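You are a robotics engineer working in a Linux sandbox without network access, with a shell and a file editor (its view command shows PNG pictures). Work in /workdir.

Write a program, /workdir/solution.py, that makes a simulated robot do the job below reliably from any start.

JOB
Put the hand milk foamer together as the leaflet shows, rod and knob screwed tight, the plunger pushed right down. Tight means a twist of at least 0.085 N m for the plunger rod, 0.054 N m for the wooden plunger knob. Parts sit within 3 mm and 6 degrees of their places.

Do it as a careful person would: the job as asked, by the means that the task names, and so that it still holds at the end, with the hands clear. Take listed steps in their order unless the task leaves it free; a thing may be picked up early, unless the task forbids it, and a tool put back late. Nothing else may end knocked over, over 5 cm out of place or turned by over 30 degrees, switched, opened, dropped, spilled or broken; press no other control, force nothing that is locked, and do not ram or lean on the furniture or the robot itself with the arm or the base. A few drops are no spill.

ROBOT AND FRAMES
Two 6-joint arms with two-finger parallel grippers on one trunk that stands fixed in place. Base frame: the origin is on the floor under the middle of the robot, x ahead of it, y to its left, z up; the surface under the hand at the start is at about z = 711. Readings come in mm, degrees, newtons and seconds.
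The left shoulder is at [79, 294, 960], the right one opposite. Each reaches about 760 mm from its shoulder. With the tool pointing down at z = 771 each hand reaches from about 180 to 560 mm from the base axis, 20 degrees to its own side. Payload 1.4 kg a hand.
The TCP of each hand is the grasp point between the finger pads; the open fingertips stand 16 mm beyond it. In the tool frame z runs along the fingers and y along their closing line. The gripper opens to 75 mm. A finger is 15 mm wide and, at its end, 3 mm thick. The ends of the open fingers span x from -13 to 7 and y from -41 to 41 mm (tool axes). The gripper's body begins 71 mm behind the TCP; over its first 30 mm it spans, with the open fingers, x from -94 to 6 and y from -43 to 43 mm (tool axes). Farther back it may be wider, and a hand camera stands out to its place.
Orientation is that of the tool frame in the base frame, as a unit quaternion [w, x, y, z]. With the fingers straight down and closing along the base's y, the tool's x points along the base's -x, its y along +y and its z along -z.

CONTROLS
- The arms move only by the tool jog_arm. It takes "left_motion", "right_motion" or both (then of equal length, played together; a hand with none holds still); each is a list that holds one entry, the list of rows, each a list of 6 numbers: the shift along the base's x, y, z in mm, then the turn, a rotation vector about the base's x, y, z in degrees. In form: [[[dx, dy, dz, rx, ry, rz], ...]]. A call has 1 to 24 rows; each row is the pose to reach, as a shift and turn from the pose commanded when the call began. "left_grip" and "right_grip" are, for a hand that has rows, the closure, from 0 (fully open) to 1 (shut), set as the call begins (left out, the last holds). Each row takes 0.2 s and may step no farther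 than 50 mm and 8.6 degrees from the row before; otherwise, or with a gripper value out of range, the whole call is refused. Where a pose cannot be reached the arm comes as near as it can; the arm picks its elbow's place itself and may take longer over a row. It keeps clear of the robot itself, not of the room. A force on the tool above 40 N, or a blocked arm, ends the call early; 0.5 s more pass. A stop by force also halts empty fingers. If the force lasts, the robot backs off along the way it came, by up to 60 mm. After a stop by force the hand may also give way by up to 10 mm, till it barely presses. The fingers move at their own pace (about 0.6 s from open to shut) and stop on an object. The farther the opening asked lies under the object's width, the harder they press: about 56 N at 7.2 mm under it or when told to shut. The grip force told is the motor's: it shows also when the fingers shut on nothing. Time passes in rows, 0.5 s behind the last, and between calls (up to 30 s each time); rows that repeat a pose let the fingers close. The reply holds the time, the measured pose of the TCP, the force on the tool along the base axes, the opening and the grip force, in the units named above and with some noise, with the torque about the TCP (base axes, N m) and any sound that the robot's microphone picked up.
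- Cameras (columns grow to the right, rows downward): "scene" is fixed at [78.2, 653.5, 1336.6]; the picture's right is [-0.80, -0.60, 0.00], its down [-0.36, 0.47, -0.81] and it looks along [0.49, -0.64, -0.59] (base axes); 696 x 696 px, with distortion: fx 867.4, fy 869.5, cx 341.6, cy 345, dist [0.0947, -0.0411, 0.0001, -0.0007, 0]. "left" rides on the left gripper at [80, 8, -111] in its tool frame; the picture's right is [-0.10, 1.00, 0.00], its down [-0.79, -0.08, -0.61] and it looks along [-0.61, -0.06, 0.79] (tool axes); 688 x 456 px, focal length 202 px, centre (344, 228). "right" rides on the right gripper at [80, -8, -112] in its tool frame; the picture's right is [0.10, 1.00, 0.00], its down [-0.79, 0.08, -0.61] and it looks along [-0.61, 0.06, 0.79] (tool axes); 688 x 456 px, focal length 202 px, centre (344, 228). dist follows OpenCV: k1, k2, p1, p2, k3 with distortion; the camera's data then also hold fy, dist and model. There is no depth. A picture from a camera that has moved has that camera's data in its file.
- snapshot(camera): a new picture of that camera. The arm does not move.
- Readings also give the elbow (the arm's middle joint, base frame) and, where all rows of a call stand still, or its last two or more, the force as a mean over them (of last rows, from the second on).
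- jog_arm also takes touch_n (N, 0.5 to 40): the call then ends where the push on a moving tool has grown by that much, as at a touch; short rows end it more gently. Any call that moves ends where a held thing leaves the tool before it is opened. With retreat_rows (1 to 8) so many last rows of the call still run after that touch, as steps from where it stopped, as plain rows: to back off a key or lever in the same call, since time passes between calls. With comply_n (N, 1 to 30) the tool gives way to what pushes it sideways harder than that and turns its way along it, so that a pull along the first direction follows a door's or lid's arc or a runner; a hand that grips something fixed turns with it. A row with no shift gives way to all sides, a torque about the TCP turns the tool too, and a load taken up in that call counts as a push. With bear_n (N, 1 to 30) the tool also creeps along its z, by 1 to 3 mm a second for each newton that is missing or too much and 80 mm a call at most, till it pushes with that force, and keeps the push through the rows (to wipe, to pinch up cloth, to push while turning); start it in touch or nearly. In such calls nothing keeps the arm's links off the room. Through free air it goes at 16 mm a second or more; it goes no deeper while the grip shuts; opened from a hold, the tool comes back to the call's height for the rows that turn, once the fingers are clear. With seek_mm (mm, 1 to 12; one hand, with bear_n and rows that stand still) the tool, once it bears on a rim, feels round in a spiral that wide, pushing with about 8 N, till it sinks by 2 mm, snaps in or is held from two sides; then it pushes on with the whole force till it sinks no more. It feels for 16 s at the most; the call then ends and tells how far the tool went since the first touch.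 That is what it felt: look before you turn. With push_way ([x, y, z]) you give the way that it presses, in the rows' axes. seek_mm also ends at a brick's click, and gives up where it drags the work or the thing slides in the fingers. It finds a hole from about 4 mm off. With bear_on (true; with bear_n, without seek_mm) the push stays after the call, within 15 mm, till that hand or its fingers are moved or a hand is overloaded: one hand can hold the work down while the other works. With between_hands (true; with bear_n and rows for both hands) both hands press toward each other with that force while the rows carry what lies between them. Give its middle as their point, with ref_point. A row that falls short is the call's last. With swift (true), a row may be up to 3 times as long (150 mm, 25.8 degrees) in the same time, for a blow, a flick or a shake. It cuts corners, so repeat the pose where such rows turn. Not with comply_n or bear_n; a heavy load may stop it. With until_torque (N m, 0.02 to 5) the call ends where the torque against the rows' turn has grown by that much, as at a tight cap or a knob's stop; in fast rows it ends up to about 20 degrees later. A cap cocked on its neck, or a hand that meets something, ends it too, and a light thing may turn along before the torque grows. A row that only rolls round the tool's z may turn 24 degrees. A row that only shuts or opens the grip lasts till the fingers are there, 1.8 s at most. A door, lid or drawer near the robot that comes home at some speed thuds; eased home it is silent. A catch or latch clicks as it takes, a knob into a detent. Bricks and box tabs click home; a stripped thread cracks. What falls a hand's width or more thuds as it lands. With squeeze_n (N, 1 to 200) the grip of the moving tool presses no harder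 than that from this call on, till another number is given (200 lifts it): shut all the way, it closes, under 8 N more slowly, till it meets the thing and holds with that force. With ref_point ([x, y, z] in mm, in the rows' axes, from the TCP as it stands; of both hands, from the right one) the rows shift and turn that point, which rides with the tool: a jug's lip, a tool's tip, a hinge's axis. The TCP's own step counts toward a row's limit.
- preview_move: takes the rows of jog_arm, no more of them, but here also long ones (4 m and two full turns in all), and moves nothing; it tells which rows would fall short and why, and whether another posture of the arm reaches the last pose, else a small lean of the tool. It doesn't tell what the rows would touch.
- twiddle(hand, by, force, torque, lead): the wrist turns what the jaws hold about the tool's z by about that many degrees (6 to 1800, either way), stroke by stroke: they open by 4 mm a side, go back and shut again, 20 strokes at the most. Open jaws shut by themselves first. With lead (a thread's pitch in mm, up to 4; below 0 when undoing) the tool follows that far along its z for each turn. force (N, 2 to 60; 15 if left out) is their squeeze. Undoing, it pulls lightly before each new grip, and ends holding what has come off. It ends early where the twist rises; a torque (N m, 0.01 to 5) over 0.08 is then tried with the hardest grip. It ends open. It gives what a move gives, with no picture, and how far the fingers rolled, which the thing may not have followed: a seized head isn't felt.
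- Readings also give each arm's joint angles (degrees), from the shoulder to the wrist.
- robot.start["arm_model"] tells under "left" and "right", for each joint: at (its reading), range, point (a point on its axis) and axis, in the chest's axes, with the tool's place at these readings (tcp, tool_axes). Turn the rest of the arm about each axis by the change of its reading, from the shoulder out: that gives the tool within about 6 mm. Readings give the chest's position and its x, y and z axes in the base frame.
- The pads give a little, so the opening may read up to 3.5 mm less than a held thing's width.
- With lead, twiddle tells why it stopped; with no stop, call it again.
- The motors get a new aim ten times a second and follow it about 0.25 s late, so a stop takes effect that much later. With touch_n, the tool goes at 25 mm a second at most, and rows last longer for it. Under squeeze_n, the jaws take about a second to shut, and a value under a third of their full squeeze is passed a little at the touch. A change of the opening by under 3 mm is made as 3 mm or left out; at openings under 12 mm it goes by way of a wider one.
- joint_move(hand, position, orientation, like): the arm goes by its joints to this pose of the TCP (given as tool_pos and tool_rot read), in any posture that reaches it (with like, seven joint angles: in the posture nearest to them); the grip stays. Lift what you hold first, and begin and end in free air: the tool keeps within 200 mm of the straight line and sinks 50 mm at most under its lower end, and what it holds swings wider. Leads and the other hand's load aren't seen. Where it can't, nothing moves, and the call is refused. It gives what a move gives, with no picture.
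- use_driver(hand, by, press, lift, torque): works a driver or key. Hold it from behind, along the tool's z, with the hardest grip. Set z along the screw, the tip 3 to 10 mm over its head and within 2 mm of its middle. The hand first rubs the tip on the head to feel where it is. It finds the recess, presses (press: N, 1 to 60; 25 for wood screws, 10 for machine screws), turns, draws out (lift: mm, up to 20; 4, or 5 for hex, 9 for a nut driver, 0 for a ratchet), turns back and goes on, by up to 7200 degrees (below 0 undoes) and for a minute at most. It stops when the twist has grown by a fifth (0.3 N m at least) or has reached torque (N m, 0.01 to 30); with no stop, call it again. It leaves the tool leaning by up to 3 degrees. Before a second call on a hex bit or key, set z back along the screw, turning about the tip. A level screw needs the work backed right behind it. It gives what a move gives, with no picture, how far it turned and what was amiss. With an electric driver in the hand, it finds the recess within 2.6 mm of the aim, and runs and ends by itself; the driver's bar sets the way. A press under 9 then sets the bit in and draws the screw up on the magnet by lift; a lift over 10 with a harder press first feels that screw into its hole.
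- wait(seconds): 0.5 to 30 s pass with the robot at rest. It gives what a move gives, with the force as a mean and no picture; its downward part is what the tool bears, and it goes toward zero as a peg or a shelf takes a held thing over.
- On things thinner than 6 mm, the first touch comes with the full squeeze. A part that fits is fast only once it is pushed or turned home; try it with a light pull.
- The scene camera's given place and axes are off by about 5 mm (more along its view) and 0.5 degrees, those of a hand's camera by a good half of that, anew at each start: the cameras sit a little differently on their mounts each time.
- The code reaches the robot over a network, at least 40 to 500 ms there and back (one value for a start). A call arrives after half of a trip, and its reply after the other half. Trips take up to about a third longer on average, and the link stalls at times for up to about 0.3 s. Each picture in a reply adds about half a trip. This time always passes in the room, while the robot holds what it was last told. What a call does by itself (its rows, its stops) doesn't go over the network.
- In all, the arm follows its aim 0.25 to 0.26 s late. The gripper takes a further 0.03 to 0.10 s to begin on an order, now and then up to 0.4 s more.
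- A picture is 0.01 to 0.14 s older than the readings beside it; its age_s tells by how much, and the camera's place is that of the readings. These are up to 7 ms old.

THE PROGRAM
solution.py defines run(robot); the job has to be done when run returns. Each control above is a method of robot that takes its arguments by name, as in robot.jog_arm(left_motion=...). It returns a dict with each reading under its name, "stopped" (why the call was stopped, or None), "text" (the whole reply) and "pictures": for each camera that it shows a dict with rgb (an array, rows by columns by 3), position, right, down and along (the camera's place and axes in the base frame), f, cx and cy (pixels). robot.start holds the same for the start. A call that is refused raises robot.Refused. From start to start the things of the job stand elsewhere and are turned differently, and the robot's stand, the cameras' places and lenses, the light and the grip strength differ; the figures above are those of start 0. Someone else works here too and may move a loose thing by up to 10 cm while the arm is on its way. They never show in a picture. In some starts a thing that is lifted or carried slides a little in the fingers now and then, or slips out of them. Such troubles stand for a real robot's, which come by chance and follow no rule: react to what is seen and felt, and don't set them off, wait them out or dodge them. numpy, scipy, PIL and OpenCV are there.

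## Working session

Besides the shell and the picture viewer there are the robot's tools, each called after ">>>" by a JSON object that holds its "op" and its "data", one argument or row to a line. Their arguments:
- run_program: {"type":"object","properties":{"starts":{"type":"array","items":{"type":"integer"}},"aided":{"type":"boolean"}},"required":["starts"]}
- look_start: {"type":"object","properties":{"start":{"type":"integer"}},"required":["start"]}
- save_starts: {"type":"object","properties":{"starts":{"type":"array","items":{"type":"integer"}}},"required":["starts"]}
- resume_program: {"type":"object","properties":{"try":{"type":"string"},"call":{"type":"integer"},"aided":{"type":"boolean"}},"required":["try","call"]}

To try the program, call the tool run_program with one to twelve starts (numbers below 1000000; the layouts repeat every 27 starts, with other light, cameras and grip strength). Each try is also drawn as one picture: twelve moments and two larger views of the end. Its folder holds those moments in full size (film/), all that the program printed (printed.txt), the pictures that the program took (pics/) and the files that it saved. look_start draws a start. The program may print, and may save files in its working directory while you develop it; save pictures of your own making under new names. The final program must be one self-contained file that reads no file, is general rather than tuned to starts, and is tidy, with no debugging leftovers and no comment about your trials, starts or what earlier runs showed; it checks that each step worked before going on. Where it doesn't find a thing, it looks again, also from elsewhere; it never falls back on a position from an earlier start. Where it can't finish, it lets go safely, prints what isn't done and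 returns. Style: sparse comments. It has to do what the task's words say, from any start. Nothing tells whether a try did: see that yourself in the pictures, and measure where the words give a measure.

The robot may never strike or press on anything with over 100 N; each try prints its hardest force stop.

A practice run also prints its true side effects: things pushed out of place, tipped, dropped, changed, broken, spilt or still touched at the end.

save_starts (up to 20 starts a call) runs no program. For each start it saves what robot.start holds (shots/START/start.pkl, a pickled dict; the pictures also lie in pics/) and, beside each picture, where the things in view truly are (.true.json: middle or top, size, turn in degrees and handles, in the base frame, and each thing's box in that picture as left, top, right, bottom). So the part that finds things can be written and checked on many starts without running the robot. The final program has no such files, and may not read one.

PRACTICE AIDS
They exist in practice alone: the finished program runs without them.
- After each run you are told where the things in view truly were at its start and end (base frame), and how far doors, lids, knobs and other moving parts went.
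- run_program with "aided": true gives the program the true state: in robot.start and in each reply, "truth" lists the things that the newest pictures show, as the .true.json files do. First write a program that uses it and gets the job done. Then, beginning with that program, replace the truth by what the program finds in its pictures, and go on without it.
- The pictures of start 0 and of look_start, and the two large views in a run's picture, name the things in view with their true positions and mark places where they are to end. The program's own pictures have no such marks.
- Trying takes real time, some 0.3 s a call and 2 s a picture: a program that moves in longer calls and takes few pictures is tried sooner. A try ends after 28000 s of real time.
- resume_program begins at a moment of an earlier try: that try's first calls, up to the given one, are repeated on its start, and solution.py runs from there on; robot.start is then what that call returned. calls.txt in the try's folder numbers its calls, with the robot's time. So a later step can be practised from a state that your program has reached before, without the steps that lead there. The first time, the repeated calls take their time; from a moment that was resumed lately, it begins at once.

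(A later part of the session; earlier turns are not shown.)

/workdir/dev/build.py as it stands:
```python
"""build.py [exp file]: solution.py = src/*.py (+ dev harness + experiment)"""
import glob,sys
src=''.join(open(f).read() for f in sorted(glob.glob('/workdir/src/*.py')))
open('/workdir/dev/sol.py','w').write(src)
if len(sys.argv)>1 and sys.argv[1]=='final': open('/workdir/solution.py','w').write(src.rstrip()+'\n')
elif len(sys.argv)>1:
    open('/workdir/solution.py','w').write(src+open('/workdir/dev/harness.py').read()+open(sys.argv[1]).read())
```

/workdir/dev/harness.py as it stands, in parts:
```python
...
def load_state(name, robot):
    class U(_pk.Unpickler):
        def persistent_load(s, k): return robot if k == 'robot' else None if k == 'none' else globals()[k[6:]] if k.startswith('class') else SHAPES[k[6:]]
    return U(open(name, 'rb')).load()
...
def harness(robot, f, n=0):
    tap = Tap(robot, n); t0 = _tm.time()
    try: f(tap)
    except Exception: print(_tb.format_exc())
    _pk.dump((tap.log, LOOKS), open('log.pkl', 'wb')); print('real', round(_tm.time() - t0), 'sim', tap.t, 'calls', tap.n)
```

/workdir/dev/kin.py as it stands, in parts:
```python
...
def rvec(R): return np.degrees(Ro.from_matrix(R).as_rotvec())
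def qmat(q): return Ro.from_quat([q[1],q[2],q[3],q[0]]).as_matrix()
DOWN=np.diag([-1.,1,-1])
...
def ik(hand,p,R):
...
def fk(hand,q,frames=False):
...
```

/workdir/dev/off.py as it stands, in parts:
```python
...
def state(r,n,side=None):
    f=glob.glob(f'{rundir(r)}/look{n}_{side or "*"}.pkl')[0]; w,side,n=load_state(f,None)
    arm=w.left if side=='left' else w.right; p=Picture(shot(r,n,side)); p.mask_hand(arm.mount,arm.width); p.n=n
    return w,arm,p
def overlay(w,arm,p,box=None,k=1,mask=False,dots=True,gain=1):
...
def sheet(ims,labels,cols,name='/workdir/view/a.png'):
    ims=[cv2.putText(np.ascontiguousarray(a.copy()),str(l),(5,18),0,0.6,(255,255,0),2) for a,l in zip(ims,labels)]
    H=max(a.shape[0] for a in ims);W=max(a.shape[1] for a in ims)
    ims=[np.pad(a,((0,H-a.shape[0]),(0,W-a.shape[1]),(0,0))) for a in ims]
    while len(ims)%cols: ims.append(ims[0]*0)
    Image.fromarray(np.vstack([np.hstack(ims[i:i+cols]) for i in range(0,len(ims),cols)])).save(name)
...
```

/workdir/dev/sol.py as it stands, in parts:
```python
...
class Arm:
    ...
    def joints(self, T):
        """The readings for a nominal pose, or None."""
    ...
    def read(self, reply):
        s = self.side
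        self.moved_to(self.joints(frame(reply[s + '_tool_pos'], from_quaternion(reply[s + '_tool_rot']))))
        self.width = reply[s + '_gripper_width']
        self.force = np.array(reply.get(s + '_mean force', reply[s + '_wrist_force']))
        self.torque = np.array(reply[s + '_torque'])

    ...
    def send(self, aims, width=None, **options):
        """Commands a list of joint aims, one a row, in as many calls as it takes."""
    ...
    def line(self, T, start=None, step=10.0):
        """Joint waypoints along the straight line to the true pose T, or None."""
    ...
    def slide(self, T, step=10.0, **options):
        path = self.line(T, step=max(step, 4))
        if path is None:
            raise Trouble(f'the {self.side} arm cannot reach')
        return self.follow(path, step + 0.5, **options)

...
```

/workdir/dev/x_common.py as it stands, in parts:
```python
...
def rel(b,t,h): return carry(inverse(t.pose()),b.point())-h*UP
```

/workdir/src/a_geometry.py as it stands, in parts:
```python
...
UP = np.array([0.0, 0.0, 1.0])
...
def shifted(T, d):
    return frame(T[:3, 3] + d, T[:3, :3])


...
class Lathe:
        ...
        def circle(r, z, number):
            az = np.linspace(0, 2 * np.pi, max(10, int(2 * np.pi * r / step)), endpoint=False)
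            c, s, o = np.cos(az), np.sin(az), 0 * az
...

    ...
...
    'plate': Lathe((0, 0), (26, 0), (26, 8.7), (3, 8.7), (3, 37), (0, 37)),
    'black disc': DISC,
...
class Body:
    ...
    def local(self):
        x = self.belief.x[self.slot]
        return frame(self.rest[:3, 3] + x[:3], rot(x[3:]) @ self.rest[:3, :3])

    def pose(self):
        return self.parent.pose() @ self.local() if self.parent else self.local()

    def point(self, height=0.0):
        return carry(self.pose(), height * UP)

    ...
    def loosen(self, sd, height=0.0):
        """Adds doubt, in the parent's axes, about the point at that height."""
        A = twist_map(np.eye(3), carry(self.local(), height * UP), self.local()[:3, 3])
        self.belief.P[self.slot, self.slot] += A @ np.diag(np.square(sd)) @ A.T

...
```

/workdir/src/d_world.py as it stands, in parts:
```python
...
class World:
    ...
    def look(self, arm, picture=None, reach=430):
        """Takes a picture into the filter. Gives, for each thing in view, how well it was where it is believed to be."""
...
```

```bash
cd /workdir; cat dev/x_common.py > dev/e4.py; cat >> dev/e4.py <<'E'
def exp(robot):
    w=load_state('/workdir/runs/011_start8/cp40.pkl',robot); L=w.left; P=w['plate']; D=w['black disc']
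    p0=P.point()
    r=L.send([L.joints(L.aim)]*2,bear_n=5,seek_mm=4,push_way=[0,0,-1]); print(r['time'],rel(D,P,37),L.force)
    P.loosen([2,2,0,0,0,0]); D.loosen([.5,.2,.5,1,2,0]); w.look(L); print(rel(D,P,37),P.point()-p0,D.local()[:3,3],D.local()[:3,2])
    q=L.q.copy(); r=robot.jog_arm(left_motion=[[[0.]*6]*2]); L.read(r); print(L.q-q,L.force)
    r=robot.preview_move(left_motion=[[[0.]*6]]); print(r)
def run(robot): harness(robot,exp,40)
E
python3 dev/build.py dev/e4.py
```

```text
(no output)
```

>>> {"op": "resume_program", "data": {
  "try": "011_start8",
  "call": 40,
  "aided": true
}}

```text
start 8: the program ran to its end; ended at 84 s after 4 calls; force stops 0; side effects: hf coarse is still touched; picture: runs/012_start8/film.png
truly, at the start (base frame, mm): copper beaker holder middle [520.0, 152.0, 758.0], turned -153.0 degrees; foamer beaker middle [501.0, 298.0, 768.0], turned -171.0 degrees; plunger foot plate middle [407.0, 156.0, 729.0], turned -41.0 degrees; black mesh disc middle [383.0, 54.0, 735.0], turned -80.0 degrees; blue spacer middle [469.0, 58.0, 716.0], turned 48.0 degrees; red mesh disc middle [400.0, -37.0, 735.0], turned -80.0 degrees; copper foamer lid middle [391.0, 293.0, 724.0], turned 114.0 degrees; plunger rod middle [475.0, -7.0, 783.0], turned -82.0 degrees; wooden plunger knob middle [386.0, -133.0, 723.0], turned 153.0 degrees; disc rest middle [391.0, 9.0, 726.0], turned -80.0 degrees; pebble middle [524.0, -142.0, 798.0], turned 42.0 degrees; pebble middle [538.0, -100.0, 797.0], turned -4.0 degrees; bamboo plant middle [580.0, -137.0, 1018.0], turned -80.0 degrees; rod stand middle [475.0, -7.0, 722.0], turned -82.0 degrees; pebble middle [538.0, -160.0, 797.0], turned -70.0 degrees; pebble middle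 [560.0, -93.0, 798.0], turned -12.0 degrees
truly, at the end (base frame, mm): copper beaker holder middle [520.0, 152.0, 758.0], turned -153.0 degrees; foamer beaker middle [501.0, 298.0, 768.0], turned -171.0 degrees; plunger foot plate middle [407.0, 156.0, 729.0], turned -41.0 degrees; black mesh disc middle [408.0, 155.0, 751.0], turned -25.0 degrees; blue spacer middle [469.0, 58.0, 716.0], turned 48.0 degrees; red mesh disc middle [400.0, -36.0, 735.0], turned -80.0 degrees; copper foamer lid middle [391.0, 293.0, 724.0], turned 114.0 degrees; plunger rod middle [475.0, -7.0, 783.0], turned -82.0 degrees; wooden plunger knob middle [386.0, -133.0, 723.0], turned 153.0 degrees; disc rest middle [391.0, 9.0, 726.0], turned -80.0 degrees; rod stand middle [475.0, -7.0, 722.0], turned -82.0 degrees; pebble middle [538.0, -100.0, 797.0], turned -4.0 degrees; leaflet middle [704.0, 138.0, 844.0], turned -90.0 degrees; pebble middle [560.0, -93.0, 798.0], turned -12.0 degrees; pebble middle [582.0, -100.0, 798.0], turned -73.0 degrees; bamboo plant middle [580.0, -137.0, 1018.0], turned -80.0 degrees
[-0.04  0.14 -0.21  0.13 -0.07 -0.08] [-1.22  1.2   5.13]
  [44] every row is in reach
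{'stopped': None, 'text': 'every row is in reach', 'every row is in reach': '', 'truth': [{'name': 'copper beaker holder', 'centre': [520.0, 152.0, 758.0], 'size': [103.0, 68.0, 95.0], 'yaw': -153.0, 'tilt': 0, 'foot_top_z': [711.0, 806.0]}, {'name': 'foamer beaker', 'centre': [501.0, 298.0, 768.0], 'size': [60.0, 60.0, 115.0], 'yaw': -171.0, 'tilt': 0, 'foot_top_z': [711.0, 826.0]}, {'name': 'plunger foot plate', 'centre': [407.0, 156.0, 729.0], 'size': [52.0, 52.0, 37.0], 'yaw': -41.0, 'tilt': 0, 'foot_top_z': [711.0, 748.0]}, {'name': 'black mesh disc', 'centre': [408.0, 155.0, 751.0], 'size': [52.0, 52.0, 5.0], 'yaw': -25.0, 'tilt': 2, 'foot_top_z': [747.0, 754.0]}, {'name': 'blue spacer', 'centre': [469.0, 58.0, 716.0], 'size': [18.0, 18.0, 10.0], 'yaw': 48.0, 'tilt': 0, 'foot_top_z': [711.0, 721.0]}, {'name': 'red mesh disc', 'centre': [400.0, -36.0, 735.0], 'size': [52.0, 52.0, 5.0], 'yaw': -80.0, 'tilt': 0, 'foot_top_z': [733.0, 738.0]}, {'name': 'copper foamer lid', 'centre': [391.0, 293.0, 724.0], 'size': [61.0, 61.0, 26.0], 'yaw': 114.0, 'tilt': 0, 'foot_top_z': [711.0, 737.0]}, {'name': 'plunger rod', 'centre': [475.0, -7.0, 783.0], 'size': [14.0, 14.0, 133.0], 'yaw': -82.0, 'tilt': 0, 'foot_top_z': [717.0, 850.0]}, {'name': 'wooden plunger knob', 'centre': [386.0, -133.0, 723.0], 'size': [27.0, 27.0, 25.0], 'yaw': 153.0, 'tilt': 0, 'foot_top_z': [711.0, 736.0]}, {'name': 'disc rest', 'centre': [391.0, 9.0, 726.0], 'size': [150.0, 50.0, 30.0], 'yaw': -80.0, 'tilt': 0, 'foot_top_z': [711.0, 741.0]}, {'name': 'rod stand', 'centre': [475.0, -7.0, 722.0], 'size': [46.0, 46.0, 22.0], 'yaw': -82.0, 'tilt': 0, 'foot_top_z': [711.0, 733.0]}, {'name': 'pebble', 'centre': [538.0, -100.0, 797.0], 'size': [17.0, 15.0, 9.0], 'yaw': -4.0, 'tilt': 0, 'foot_top_z': [793.0, 802.0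]}, {'name': 'leaflet', 'centre': [704.0, 138.0, 844.0], 'size': [420.0, 193.0, 265.0], 'yaw': -90.0, 'tilt': 0, 'foot_top_z': [711.0, 976.0]}, {'name': 'pebble', 'centre': [560.0, -93.0, 798.0], 'size': [17.0, 15.0, 11.0], 'yaw': -12.0, 'tilt': 0, 'foot_top_z': [793.0, 804.0]}, {'name': 'pebble', 'centre': [582.0, -100.0, 798.0], 'size': [17.0, 15.0, 10.0], 'yaw': -73.0, 'tilt': 0, 'foot_top_z': [793.0, 803.0]}, {'name': 'bamboo plant', 'centre': [580.0, -137.0, 1018.0], 'size': [201.0, 178.0, 614.0], 'yaw': -80.0, 'tilt': 0, 'foot_top_z': [711.0, 1324.0]}], 'pictures': {}}
real 29 sim 84.2 calls 44
```

```bash
cd /workdir; head -6 runs/012_start8/printed.txt | cut -c1-600
```

```text
  [41] the left tool went since the first touch: [-0.4, -0.1, 0.0]
82.7 [ 2.16 -0.46 -0.09] [0.01 0.3  5.64]
  look[42] l lid:0.82 red d:0.99 black:0.88 stand:0.60 knob:1.00 rod:0.74 handl:0.65 plate:0.72 beake:0.69
[-2.19 -0.46  0.2 ] [ 3.32 -1.63  0.  ] [-2.39  0.   11.56] [-0.02 -0.   -1.  ]
[-0.04  0.14 -0.21  0.13 -0.07 -0.08] [-1.22  1.2   5.13]
  [44] every row is in reach
```

```bash
cd /workdir; cat > /tmp/a.py <<'E'
exec(open('/workdir/dev/off.py').read().split("if __name__")[0])
ims=[]
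for r,n in((11,40),(12,42)):
    w,arm,p=state(r,n); w.look(arm,p); box=(284,140,404,260)
    ims+=[overlay(w,arm,p,box,3.6,dots=d)[::-1,::-1] for d in(0,1)]
sheet(ims,['']*4,4)
E
python3 /tmp/a.py
```

```text
  look[40] l black:0.87 lid:0.82 plate:0.58 red d:0.99 knob:1.00 rod:0.70 handl:0.56 beake:0.69
  look[42] l lid:0.82 red d:0.99 black:0.88 stand:0.60 knob:1.00 rod:0.74 handl:0.65 plate:0.72 beake:0.69
```

View /workdir/view/a.png

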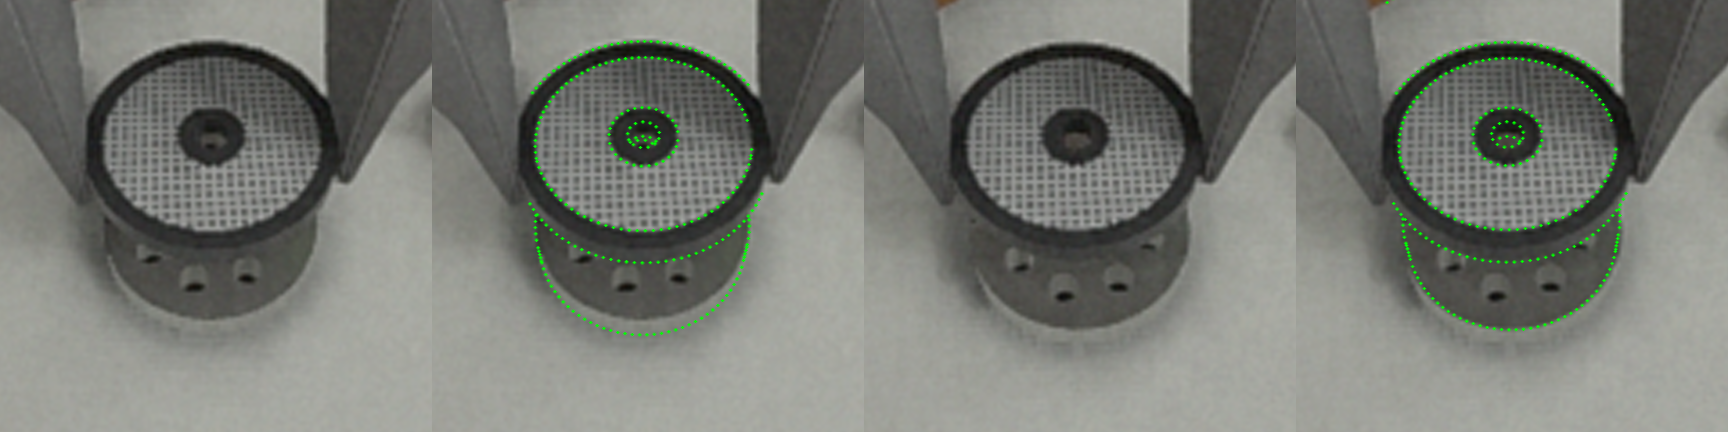

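```bash
cd /workdir; sed -i "s/(26, 0), (26, 8.7), (3, 8.7)/(26, 0), (26, 8.7, 1), (3, 8.7)/" src/a_geometry.py; cat > /tmp/a.py <<'E'
import sys; sys.path.insert(0,'dev')
from kin import *
import pickle
np.set_printoptions(precision=2,suppress=True,linewidth=200)
log=pickle.load(open('runs/006_start0/log.pkl','rb'))
for h in('right','left'):
  A=[]
  for e in log:
    if e['name']!='jog_arm': continue
    r=e['r']; q=ik(h,r[h+'_tool_pos'],qmat(r[h+'_tool_rot'])); j=np.delete(r[h+'_joint angles'],2); p,R=fk(h,j)
    A.append(np.r_[q-j,p-r[h+'_tool_pos'],rvec(R@qmat(r[h+'_tool_rot']).T),j,r[h+'_tool_pos'],rvec(qmat(r[h+'_tool_rot'])@DOWN.T),ik(h,*e['cmd'][h])])
  A=np.array(A); print(h,'ik-j',A[:,:6].mean(0),A[:,:6].std(0),'fk-pos',A[:,6:12].mean(0),A[:,6:12].std(0))
  if h=='right': print('static sd',np.diff(A[:,12:24],axis=0).std(0)/2**.5)
for a in A[3:48]: print(a[24:30]-A[2,24:30],a[12:18]-A[2,12:18],a[18:21]-A[2,18:21])
E
python3 /tmp/a.py
```

```text
right ik-j [-0.   -0.03  0.03  0.03 -0.02 -0.08] [0.01 0.04 0.04 0.05 0.02 0.04] fk-pos [ 0.22 -0.1  -0.09 -0.03 -0.02 -0.07] [0.04 0.07 0.04 0.   0.05 0.04]
static sd [0.   0.   0.   0.   0.   0.02 0.01 0.02 0.01 0.   0.01 0.  ]
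left ik-j [-0.    0.   -0.01  0.    0.    0.  ] [0.04 0.06 0.1  0.09 0.05 0.05] fk-pos [-0.03  0.01 -0.02  0.    0.   -0.  ] [0.25 0.26 0.29 0.05 0.06 0.05]
[ 0.4  0.  -0.   0.   0.   0. ] [ 0.2  0.1  0.3 -0.3 -0.2 -0.2] [-0.9 -2.1 -0.7]
[ 0.8 -0.   0.   0.   0.   0. ] [ 0.8  0.1  0.8 -1.  -0.1 -0.2] [-2.9 -5.6 -3.1]
[ 1.2 -0.   0.   0.   0.   0. ] [ 1.1  0.1  0.9 -1.  -0.2 -0.2] [-5.3 -8.5 -3.9]
[ 1.6 -0.   0.   0.   0.  -0. ] [ 1.6  0.1  0.9 -1.  -0.1 -0.2] [ -6.5 -11.4  -3.9]
[ 1.2 -0.   0.   0.   0.   0. ] [ 1.4  0.1  1.  -1.1 -0.2 -0.2] [ -6.3 -10.2  -4.5]
[ 0.8 -0.   0.   0.   0.   0. ] [ 1.2  0.2  1.1 -1.2 -0.2 -0.3] [-5.6 -8.7 -5. ]
[ 0.4  0.  -0.   0.   0.   0. ] [ 1.   0.2  1.1 -1.3 -0.1 -0.3] [-5.  -7.2 -5. ]
[ 0. -0.  0.  0.  0. -0.] [ 0.4  0.2  1.1 -1.3 -0.2 -0.4] [-2.9 -2.5 -4.9]
[-0.4 -0.   0.   0.   0.   0. ] [ 0.2  0.2  1.2 -1.3 -0.2 -0.4] [-2.4 -1.2 -5.7]
[-0.8  0.  -0.   0.   0.  -0. ] [-0.1  0.2  1.3 -1.3 -0.1 -0.3] [-1.5  1.7 -5.8]
[-1.2 -0.   0.   0.   0.   0. ] [-0.6  0.2  1.3 -1.3 -0.1 -0.4] [ 0.1  5.  -5.7]
[-1.6 -0.   0.   0.   0.   0. ] [-1.2  0.2  1.3 -1.2 -0.3 -0.4] [ 1.2  9.6 -6.2]
[-0.8  0.  -0.   0.   0.  -0. ] [-0.8  0.2  1.1 -1.1 -0.2 -0.3] [ 0.5  6.8 -6. ]
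[ 0. -0.  0.  0.  0. -0.] [ 0.   0.2  1.1 -1.1 -0.2 -0.3] [-2.4  0.4 -6. ]
[ 0.   0.6  0.   0.   0.  -0. ] [ 0.1  0.6  1.1 -1.1 -0.2 -0.3] [-3.4  0.5 -8.6]
[ 0.   1.2 -0.   0.   0.  -0. ] [ 0.1  1.1  1.1 -1.1 -0.2 -0.3] [ -4.5   1.1 -12.3]
[0.  1.8 0.  0.  0.  0. ] [ 0.1  1.5  1.2 -1.3 -0.2 -0.3] [ -5.3   1.4 -15.6]
[-0.   2.4  0.  -0.   0.   0. ] [ 0.1  2.3  1.2 -1.3 -0.2 -0.3] [ -7.9   2.4 -22. ]
[0.  1.8 0.  0.  0.  0. ] [ 0.1  2.3  1.2 -1.1 -0.1 -0.3] [ -8.5   2.7 -21.8]
[ 0.   1.2 -0.   0.   0.  -0. ] [ 0.1  2.2  1.1 -1.1 -0.2 -0.4] [ -7.8   2.2 -21.1]
[ 0.   0.6  0.   0.   0.  -0. ] [ 0.   2.2  0.9 -1.  -0.2 -0.4] [ -6.6   2.6 -19.7]
[ 0. -0.  0.  0.  0. -0.] [ 0.1  1.9  0.7 -1.  -0.2 -0.4] [ -4.7   1.  -16.8]
[-0.  -0.6  0.   0.   0.  -0. ] [ 0.1  1.3  0.7 -1.  -0.2 -0.4] [ -3.6  -0.2 -12. ]
[-0.  -1.2  0.   0.   0.  -0. ] [ 0.1  0.7  0.7 -1.2 -0.2 -0.4] [-1.2 -1.  -7.5]
[-0.  -1.8  0.  -0.   0.  -0. ] [ 0.1  0.1  0.8 -1.  -0.1 -0.4] [-0.7 -1.1 -3.4]
[ 0.  -2.4 -0.   0.   0.   0. ] [ 0.1 -0.4  0.7 -0.9 -0.3 -0.4] [ 0.3 -1.7  0.6]
[-0.  -1.2  0.   0.   0.  -0. ] [ 0.1 -0.3  0.8 -1.1 -0.2 -0.4] [ 0.1 -2.  -0.1]
[ 0. -0.  0.  0.  0. -0.] [ 0.1  0.1  0.8 -1.2 -0.2 -0.4] [-0.4 -1.6 -3. ]
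[ 0.  -0.   0.6 -0.   0.  -0. ] [ 0.2  0.1  1.2 -1.2 -0.2 -0.4] [-2.3 -0.9 -4.8]
[ 0.   0.   1.2  0.   0.  -0. ] [ 0.1  0.1  2.  -1.2 -0.2 -0.4] [-6.8  1.3 -9. ]
[-0.   0.   1.8  0.   0.  -0. ] [ 0.2  0.2  2.3 -1.2 -0.2 -0.4] [ -8.5   2.1 -10.6]
[ 0.  -0.   2.4  0.   0.   0. ] [ 0.2  0.3  3.2 -1.2 -0.2 -0.4] [-13.7   4.5 -15. ]
[-0.   0.   1.8  0.   0.  -0. ] [ 0.2  0.3  3.3 -1.2 -0.2 -0.4] [-13.9   4.7 -15. ]
[ 0.   0.   1.2  0.   0.  -0. ] [ 0.1  0.4  2.3 -0.8 -0.2 -0.4] [-10.    3.2 -11.9]
[ 0.  -0.   0.6 -0.   0.  -0. ] [ 0.2  0.4  2.2 -1.2 -0.2 -0.4] [ -8.6   2.  -11.8]
[ 0. -0.  0.  0.  0. -0.] [ 0.2  0.3  1.7 -1.2 -0.2 -0.4] [-5.8  0.8 -8.8]
[ 0.  -0.  -0.6  0.   0.   0. ] [ 0.2  0.3  0.9 -1.2 -0.2 -0.4] [-1.4 -1.3 -5.1]
[-0.  -0.  -1.2  0.   0.  -0. ] [ 0.2  0.3  0.6 -1.2 -0.2 -0.4] [ 0.8 -2.  -3.7]
[-0.   0.  -1.8  0.   0.  -0. ] [ 0.2  0.3 -0.4 -1.1 -0.2 -0.4] [ 5.  -4.4  0.7]
[ 0.   0.  -2.4  0.   0.   0. ] [ 0.1  0.3 -0.8 -1.1 -0.2 -0.4] [ 7.5 -5.3  2.4]
[-0.  -0.  -1.2  0.   0.  -0. ] [ 0.1  0.4 -0.9 -1.1 -0.2 -0.4] [ 7.6 -5.2  2.2]
[ 0. -0.  0.  0.  0. -0.] [ 0.2  0.5  0.1 -1.  -0.2 -0.4] [ 1.6 -2.8 -3.3]
[-0.  -0.   0.   0.4  0.   0. ] [ 0.2  0.5  0.8 -0.9 -0.2 -0.4] [-2.4 -1.  -6.3]
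[ 0.  -0.   0.   0.8  0.   0. ] [ 0.1  0.5  0.8 -0.6 -0.2 -0.4] [-3.3 -0.2 -6.4]
[-0.   0.  -0.   1.2  0.  -0. ] [ 0.2  0.5  0.8 -0.4 -0.2 -0.4] [-4.4  0.3 -6.8]
```

```bash
cd /workdir; cat dev/x_common.py > dev/e4.py; cat >> dev/e4.py <<'E'
def exp(robot):
    w=load_state('/workdir/runs/011_start8/cp40.pkl',robot); L=w.left; rng=np.random.default_rng(0)
    L.slide(shifted(L.pose(),40*UP)); L.send([L.q]*6); q0=L.q.copy(); out=[]
    for mode in('p1','p3','ramp'):
      for k in range(60):
        q=L.q.copy(); a=rng.uniform(.3,1.9,6)*np.array([.3,1,.6,.45,.35,.35])*np.where(rng.random(6)<.5+np.clip((q0-q)/4,-.5,.5),1,-1)
        use=np.array([1,1,0,0,1,0] if k%3==0 else [0,1,0,1,1,1] if k%3==1 else [1,0,1,0,0,1]); a*=use
        if mode=='p1': a*=1.3
        L.send({'p1':[q+a],'p3':[q+a]*3,'ramp':[q+a*t for t in(.4,.6,.75,.9,1,1)]}[mode]+[q+0*a]*(mode=='p1')+[q+.4*a]*(mode!='p1')); out.append((mode,a,L.q-q))
    _pk.dump(out,open('resp.pkl','wb'))
def run(robot): harness(robot,exp,40)
E
python3 dev/build.py dev/e4.py
```

```text
(no output)
```

>>> {"op": "resume_program", "data": {
  "try": "011_start8",
  "call": 40
}}

```text
start 8: the program ran to its end; ended at 347 s after 182 calls; force stops 0; side effects: hf coarse is still touched; picture: runs/013_start8/film.png
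truly, at the start (base frame, mm): copper beaker holder middle [520.0, 152.0, 758.0], turned -153.0 degrees; foamer beaker middle [501.0, 298.0, 768.0], turned -171.0 degrees; plunger foot plate middle [407.0, 156.0, 729.0], turned -41.0 degrees; black mesh disc middle [383.0, 54.0, 735.0], turned -80.0 degrees; blue spacer middle [469.0, 58.0, 716.0], turned 48.0 degrees; red mesh disc middle [400.0, -37.0, 735.0], turned -80.0 degrees; copper foamer lid middle [391.0, 293.0, 724.0], turned 114.0 degrees; plunger rod middle [475.0, -7.0, 783.0], turned -82.0 degrees; wooden plunger knob middle [386.0, -133.0, 723.0], turned 153.0 degrees; disc rest middle [391.0, 9.0, 726.0], turned -80.0 degrees; pebble middle [524.0, -142.0, 798.0], turned 42.0 degrees; pebble middle [538.0, -100.0, 797.0], turned -4.0 degrees; bamboo plant middle [580.0, -137.0, 1018.0], turned -80.0 degrees; rod stand middle [475.0, -7.0, 722.0], turned -82.0 degrees; pebble middle [538.0, -160.0, 797.0], turned -70.0 degrees; pebble middle [560.0, -93.0, 798.0], turned -12.0 degrees
truly, at the end (base frame, mm): copper beaker holder middle [520.0, 152.0, 758.0], turned -153.0 degrees; foamer beaker middle [501.0, 298.0, 768.0], turned -171.0 degrees; plunger foot plate middle [407.0, 156.0, 729.0], turned -41.0 degrees; black mesh disc middle [403.0, 158.0, 786.0], turned -25.0 degrees; blue spacer middle [469.0, 58.0, 716.0], turned 48.0 degrees; red mesh disc middle [400.0, -36.0, 735.0], turned -80.0 degrees; copper foamer lid middle [391.0, 293.0, 724.0], turned 114.0 degrees; plunger rod middle [475.0, -7.0, 783.0], turned -82.0 degrees; wooden plunger knob middle [386.0, -133.0, 723.0], turned 153.0 degrees; disc rest middle [391.0, 9.0, 726.0], turned -80.0 degrees; rod stand middle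 [475.0, -7.0, 722.0], turned -82.0 degrees; pebble middle [538.0, -100.0, 797.0], turned -4.0 degrees; leaflet middle [704.0, 138.0, 844.0], turned -90.0 degrees; pebble middle [560.0, -93.0, 798.0], turned -12.0 degrees; pebble middle [582.0, -100.0, 798.0], turned -73.0 degrees; bamboo plant middle [580.0, -137.0, 1018.0], turned -80.0 degrees
real 391 sim 347.3 calls 222
```

```bash
cd /workdir; cat > /tmp/a.py <<'E'
import pickle,numpy as np,cv2
o=pickle.load(open('runs/013_start8/resp.pkl','rb')); im=np.full((3*220,6*220,3),255,np.uint8)
for i,m in enumerate(('p1','p3','ramp')):
  for j in range(6):
    S=[.8,2.6,1.6,1.2,1,1][j]; cx,cy=110+220*j,110+220*i
    cv2.rectangle(im,(cx-108,cy-108),(cx+108,cy+108),(0,0,0)); cv2.line(im,(cx-108,cy),(cx+108,cy),(180,)*3); cv2.line(im,(cx,cy-108),(cx,cy+108),(180,)*3); cv2.line(im,(cx-108,cy+108),(cx+108,cy-108),(220,)*3)
    cv2.putText(im,f'{m} j{j+1} +-{S}',(cx-104,cy-92),0,.45,(0,0,0))
    for mm,a,d in o:
      if mm==m: cv2.circle(im,(int(cx+a[j]/S*105),int(cy-d[j]/S*105)),2,(0,0,255) if a[j] else (255,0,0),-1)
cv2.imwrite('view/a.png',im)
E
python3 /tmp/a.py
```

```text
(no output)
```

View /workdir/view/a.png

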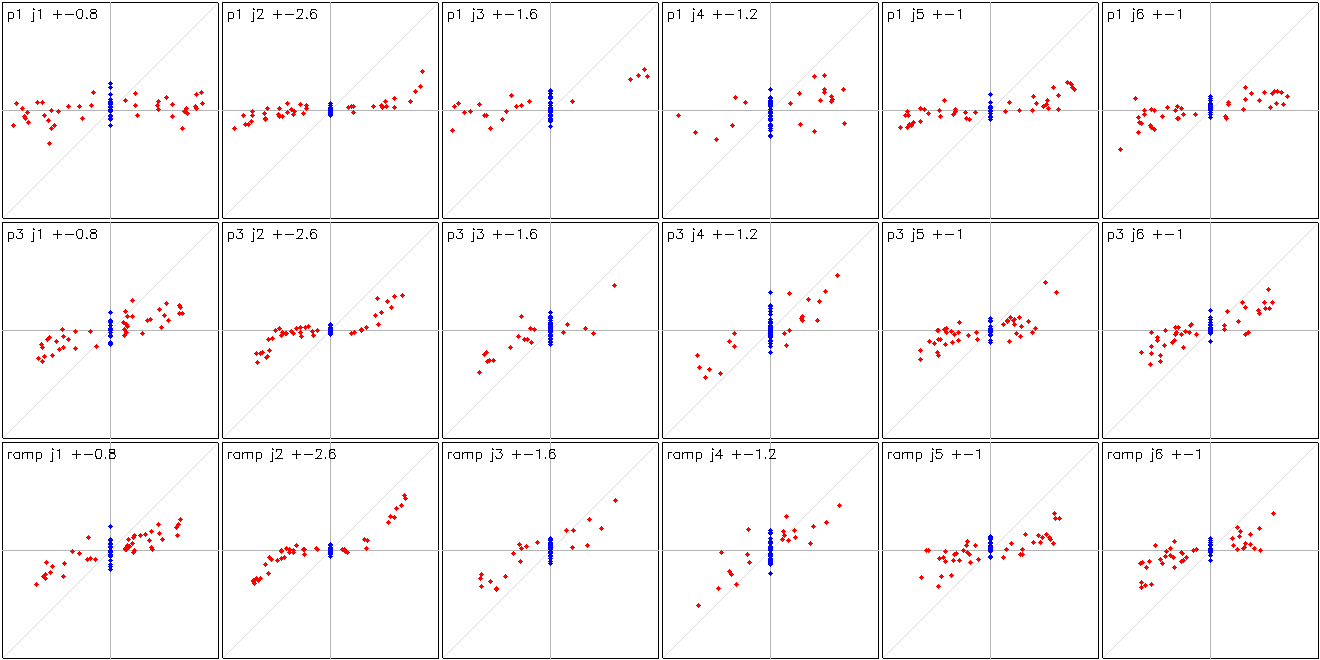

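```bash
cd /workdir; ls; ls src dev runs; wc -l src/* dev/*.py; cat src/a_geometry.py
```

```text
dev
pics
runs
shots
solution.py
src
start0
view
dev:
__pycache__
an0.py
an1.py
ba0.pkl
ba0.py
bk0.py
build.py
crop.py
e1.py
e2.py
e3.py
e4.py
ex.py
fing.py
gr0.pkl
gr0.py
gr1.py
gr2.py
harness.py
kfit.py
kin.py
kin0.py
lathe.py
loc0.pkl
loc0.py
manh.py
mont.py
off.py
ov0.py
replay.py
shape.py
sheet.py
sol.py
stiff.py
tr.py
x_common.py

runs:
002_start1
004_start0
005_start0
006_start0
007_start0
008_start8
009_start8
010_start10
010_start16
010_start19
010_start2
011_start8
012_start8
013_start8

src:
a_geometry.py
b_vision.py
c_arm.py
d_world.py
   285 src/a_geometry.py
   191 src/b_vision.py
   205 src/c_arm.py
   172 src/d_world.py
    21 dev/an0.py
    31 dev/an1.py
    74 dev/ba0.py
    28 dev/bk0.py
     7 dev/build.py
    14 dev/crop.py
    15 dev/e1.py
    25 dev/e2.py
    50 dev/e3.py
    51 dev/e4.py
    22 dev/ex.py
    40 dev/fing.py
    19 dev/gr0.py
    31 dev/gr1.py
    24 dev/gr2.py
    70 dev/harness.py
    46 dev/kfit.py
    52 dev/kin.py
    19 dev/kin0.py
    74 dev/lathe.py
    34 dev/loc0.py
    47 dev/manh.py
    16 dev/mont.py
    43 dev/off.py
    25 dev/ov0.py
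    26 dev/replay.py
    20 dev/shape.py
    18 dev/sheet.py
   853 dev/sol.py
    15 dev/stiff.py
    11 dev/tr.py
    40 dev/x_common.py
  2714 total
"""Puts the hand milk foamer together, guided by the two hand cameras. Units: mm, degrees, newtons."""
import itertools

import cv2
import numpy as np

RAD = np.pi / 180
TABLE = 711.0
UP = np.array([0.0, 0.0, 1.0])


class Trouble(Exception):
    """A step did not work out."""


# ---------------------------------------------------------------- geometry

def norm(v, **kw):
    return np.linalg.norm(v, **kw)


def unit(v):
    return v / np.maximum(norm(v, axis=-1, keepdims=True), 1e-12)


def skew(v):
    return np.array([[0, -v[2], v[1]], [v[2], 0, -v[0]], [-v[1], v[0], 0]])


def rot(v):
    return cv2.Rodrigues(np.asarray(v, float) * RAD)[0]


def rotvec(R):
    v = np.array([R[2, 1] - R[1, 2], R[0, 2] - R[2, 0], R[1, 0] - R[0, 1]]) / 2
    s, c = norm(v), (np.trace(R) - 1) / 2
    if s < 1e-4 and c < 0:
        return cv2.Rodrigues(R)[0].ravel() / RAD
    return unit(v) * np.arctan2(s, c) / RAD


def swing(a, b):
    """The least rotation that takes the direction a to b."""
    v = np.cross(a, b)
    return rot(unit(v) * np.arctan2(norm(v), a @ b) / RAD)


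def from_quaternion(q):
    return rot(unit(np.array(q[1:], float)) * 2 * np.arctan2(norm(q[1:]), q[0]) / RAD)


def frame(p=(0, 0, 0), R=None):
    T = np.eye(4)
    T[:3, 3] = p
    if R is not None:
        T[:3, :3] = R
    return T


def inverse(T):
    return frame(-T[:3, 3] @ T[:3, :3], T[:3, :3].T)


def carry(T, points):
    return np.asarray(points, float) @ T[:3, :3].T + T[:3, 3]


def shifted(T, d):
    return frame(T[:3, 3] + d, T[:3, :3])


def turned(T, R, about):
    return frame(about + R @ (T[:3, 3] - about), R @ T[:3, :3])


def tilt(T):
    return np.arccos(np.clip(T[2, 2], -1, 1)) / RAD


def attitude(yaw, pitch=0.0):
    """Fingers down, leaning by pitch toward the compass direction yaw; the camera is on the other side."""
    return rot([0, 0, yaw]) @ rot([0, -pitch, 0]) @ np.diag([-1.0, 1.0, -1.0])


def twist_map(R, origin, at):
    """From a small shift and turn about origin, in the axes R, to the shift at a point and the turn."""
    A = np.zeros((6, 6))
    A[:3, :3] = A[3:, 3:] = R
    A[:3, 3:] = RAD * skew(origin - at) @ R
    return A


# ---------------------------------------------------------------- shapes

class Lathe:
    """A round shape. Its profile (r, z) runs anticlockwise; a third entry marks a circle that shows as a crease."""

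    def __init__(self, *profile, rings=(), clear=False):
        self.corner = np.array([p[:2] for p in profile], float)
        self.crease = np.array([len(p) > 2 for p in profile])
        self.side = np.roll(self.corner, -1, 0) - self.corner
        self.normal = unit(self.side[:, ::-1] * [1, -1])
        self.radius, self.height = self.corner.max(0)
        self.rings, self.clear = rings, clear
        self.drums = [(max(r, r + dr), z, z + dz) for (r, z), (dr, dz) in zip(self.corner, self.side) if dz > 0.1]

    def distance(self, X):
        r = np.hypot(X[:, 0], X[:, 1])
        best = np.inf
        for radius, low, high in self.drums:
            a, b = r - radius, np.maximum(low - X[:, 2], X[:, 2] - high)
            best = np.minimum(best, np.hypot(np.maximum(a, 0), np.maximum(b, 0)) + np.minimum(np.maximum(a, b), 0))
        return best

    def skin(self):
        az = np.arange(14) * 2 * np.pi / 14
        return np.vstack([np.c_[r * np.cos(az), r * np.sin(az), 0 * az + z] for r, low, high in self.drums
                          for z in np.linspace(low, high, 2 + int((high - low) / 15))])

    def hides(self, X, eye):
        real = (self.corner[:, 0] > 0) | (self.side[:, 0] != 0)
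        a, e, d = self.corner[real], self.side[real], eye - X
        least = 0.6 / norm(d, axis=1, keepdims=True)
        A, B, C = (np.sum(p[:, :2] * q[:, :2], 1, keepdims=True) for p, q in ((d, d), (d, X), (X, X)))
        flat = np.abs(e[:, 1]) < 1e-6
        with np.errstate(all='ignore'):
            t = (a[:, 1] - X[:, 2:]) / d[:, 2:]
            r = np.sqrt(A * t * t + 2 * B * t + C) - a[:, 0]
            hit = flat & (t > least) & (t < 1) & (r * (r - e[:, 0]) < 0)
            slope = e[:, 0] / e[:, 1]
            r0, r1 = a[:, 0] + slope * (X[:, 2:] - a[:, 1]), slope * d[:, 2:]
            qa, qb, qc = A - r1 * r1, B - r0 * r1, C - r0 * r0
            for sign in (1, -1):
                t = (sign * np.sqrt(qb * qb - qa * qc) - qb) / qa
                z = X[:, 2:] + t * d[:, 2:] - a[:, 1]
                hit |= ~flat & (t > least) & (t < 1) & (z * (z - e[:, 1]) < 0)
        return hit.any(1)

    def outline(self, eye, step):
        """Rows of point, tangent and contour number for the edges seen from eye; thin dark lines count below 0."""
        far, toward = np.hypot(eye[0], eye[1]), np.arctan2(eye[1], eye[0])

        def circle(r, z, number):
            az = np.linspace(0, 2 * np.pi, max(10, int(2 * np.pi * r / step)), endpoint=False)
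            c, s, o = np.cos(az), np.sin(az), 0 * az
            return np.c_[r * c, r * s, o + z, -s, c, o, o + number], far * np.cos(az - toward) - r

        rows = []
        for i, ((r, z), e, n) in enumerate(zip(self.corner, self.side, self.normal)):
            if r > 0:
                points, ahead = circle(r, z, i)
                before, after = (m[0] * ahead + m[1] * (eye[2] - z) > 0 for m in (self.normal[i - 1], n))
                convex = self.side[i - 1, 0] * e[1] > self.side[i - 1, 1] * e[0]
                rows.append(points[(before != after) & convex | before & after & self.crease[i]])
            count = int(norm(e) / step)
            if n[0] > 1e-3 and count and abs(r * n[0] - n[1] * (eye[2] - z)) < n[0] * far:
                half = np.arccos((r * n[0] - n[1] * (eye[2] - z)) / (n[0] * far))
                p = [r, z] + (np.arange(count)[:, None] + 0.5) / count * e
                for az in (toward + half, toward - half):
                    lift = np.array([[np.cos(az), np.sin(az), 0], [0, 0, 1]])
                    rows.append(np.c_[p @ lift, np.tile(unit(e) @ lift, (count, 1)), np.full(count, i + 0.5)])
        rows = np.vstack(rows)
        rows = rows[~self.hides(rows[:, :3], eye)]
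        return np.vstack([rows] + [circle(r, z, -1 - i)[0] for i, (r, z) in enumerate(self.rings)])


class Block:
    """A box that is only kept clear of."""

    def __init__(self, low, high):
        self.low, self.high = np.array(low, float), np.array(high, float)

    def distance(self, X):
        d = np.maximum(self.low - X, X - self.high)
        return norm(np.maximum(d, 0), axis=1) + np.minimum(d.max(1), 0)


DISC = Lathe((3.25, 0), (26, 0), (26, 5), (22, 5), (21.99, 4, 1), (7.01, 4, 1), (7, 5), (3.25, 5, 1))
SHAPES = {
    'holder': Lathe((0, 0), (33.75, 0), (33.75, 40), (31.7, 40, 1), (31.7, 3), (0, 3)),
    'handle': Lathe((0, 22), (8.3, 22), (8.3, 95), (0, 95)),
    'beaker': Lathe((0, 0), (30, 0), (30, 115, 1), (0, 115), rings=((30, 50.2), (30, 65.3)), clear=True),
    'plate': Lathe((0, 0), (26, 0), (26, 8.7, 1), (3, 8.7), (3, 37), (0, 37)),
    'black disc': DISC,
    'red disc': DISC,
    'spacer': Lathe((3.3, 0), (8.9, 0), (8.9, 10), (3.3, 10, 1)),
    'rod': Lathe((0, 0), (7, 0), (7, 27.5), (3.1, 30.7), (3.1, 123.3), (2.45, 123.31), (2.45, 133), (0, 133)),
    'stand': Lathe((0, 0), (22.7, 0), (22.7, 22), (8, 22), (8, 6), (0, 6)),
    'lid': Lathe((3.3, 0), (26, 0), (26, 7.7), (30.3, 7.7), (30.3, 10.7), (11, 14.8), (11, 26), (3.3, 26, 1)),
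    'knob': Lathe((0, 0), (7.65, 0), (13.35, 9.1), (13.35, 17.8), (9.8, 22.7), (0, 25)),
}
HANDLE_OUT = 60.0


# ---------------------------------------------------------------- what is known, and how well

class Belief:
    """One Kalman filter over the errors of both arms and the poses of all things."""

    def __init__(self):
        self.x, self.P = np.zeros(0), np.zeros((0, 0))

    def add(self, sd):
        slot = slice(len(self.x), len(self.x) + len(sd))
        self.x, self.P = np.pad(self.x, (0, len(sd))), np.pad(self.P, (0, len(sd)))
        self.P[slot, slot] = np.diag(np.square(sd))
        return slot

    def fade(self, slot, keep, sd):
        keep = np.broadcast_to(keep, len(sd))
        self.x[slot] *= keep
        self.P[slot] *= keep[:, None]
        self.P[:, slot] *= keep
        self.P[slot, slot] += np.diag(np.square(sd))

    def update(self, J, H, g, narrow=True):
        """Takes in the cost (e H e) / 2 - g e of e = J dx."""
        PJ = self.P @ J.T
        gain = PJ @ np.linalg.inv(np.eye(len(J)) + H @ J @ PJ)
        self.x += gain @ g
        if narrow:
            self.P -= gain @ H @ PJ.T
            self.P = (self.P + self.P.T) / 2


class Body:
    """A thing whose pose is kept relative to its parent: the room (None), a hand or another thing."""

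    def __init__(self, belief, name, shape=None):
        self.belief, self.name, self.shape = belief, name, shape
        self.slot = belief.add(np.zeros(6))
        self.parent, self.rest, self.known = None, np.eye(4), False
        self.match = 0.0

    def local(self):
        x = self.belief.x[self.slot]
        return frame(self.rest[:3, 3] + x[:3], rot(x[3:]) @ self.rest[:3, :3])

    def pose(self):
        return self.parent.pose() @ self.local() if self.parent else self.local()

    def point(self, height=0.0):
        return carry(self.pose(), height * UP)

    def own_map(self, at):
        return twist_map(self.parent.pose()[:3, :3] if self.parent else np.eye(3), self.point(), at)

    def jacobian(self, at):
        J = self.parent.jacobian(at) if self.parent else np.zeros((6, len(self.belief.x)))
        J[:, self.slot] += self.own_map(at)
        return J

    def rides_on(self, other):
        return self is other or self.parent is other or isinstance(self.parent, Body) and self.parent.rides_on(other)

    def put(self, parent, T, sd):
        self.parent, self.rest, self.known = parent, T, True
        self.belief.fade(self.slot, 0.0, sd)

    def hand_to(self, parent):
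        T, at = self.pose(), self.point()
        J = self.jacobian(at) - (parent.jacobian(at) if parent else 0)
        self.parent, self.rest = parent, inverse(parent.pose()) @ T if parent else T
        self.belief.x[self.slot] = 0
        J = np.linalg.solve(self.own_map(at), J)
        self.belief.P[self.slot] = J @ self.belief.P
        self.belief.P[:, self.slot] = self.belief.P @ J.T

    def loosen(self, sd, height=0.0):
        """Adds doubt, in the parent's axes, about the point at that height."""
        A = twist_map(np.eye(3), carry(self.local(), height * UP), self.local()[:3, 3])
        self.belief.P[self.slot, self.slot] += A @ np.diag(np.square(sd)) @ A.T

    def settle(self, z, sd):
        """It now stands upright at the height z, near where it was."""
        self.hand_to(None)
        self.rest = frame([*self.rest[:2, 3], z], swing(self.rest[:3, 2], UP) @ self.rest[:3, :3])
        self.belief.fade(self.slot, np.array([1, 1, 0, 0, 0, 1.0]), [sd, sd, 0.1, 0.1, 0.1, sd])

    def doubt(self, other, height=0.0):
        """The covariance of the shift and turn relative to another thing or hand."""
        J = self.jacobian(self.point(height)) - other.jacobian(self.point(height))
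        return J @ self.belief.P @ J.T
```

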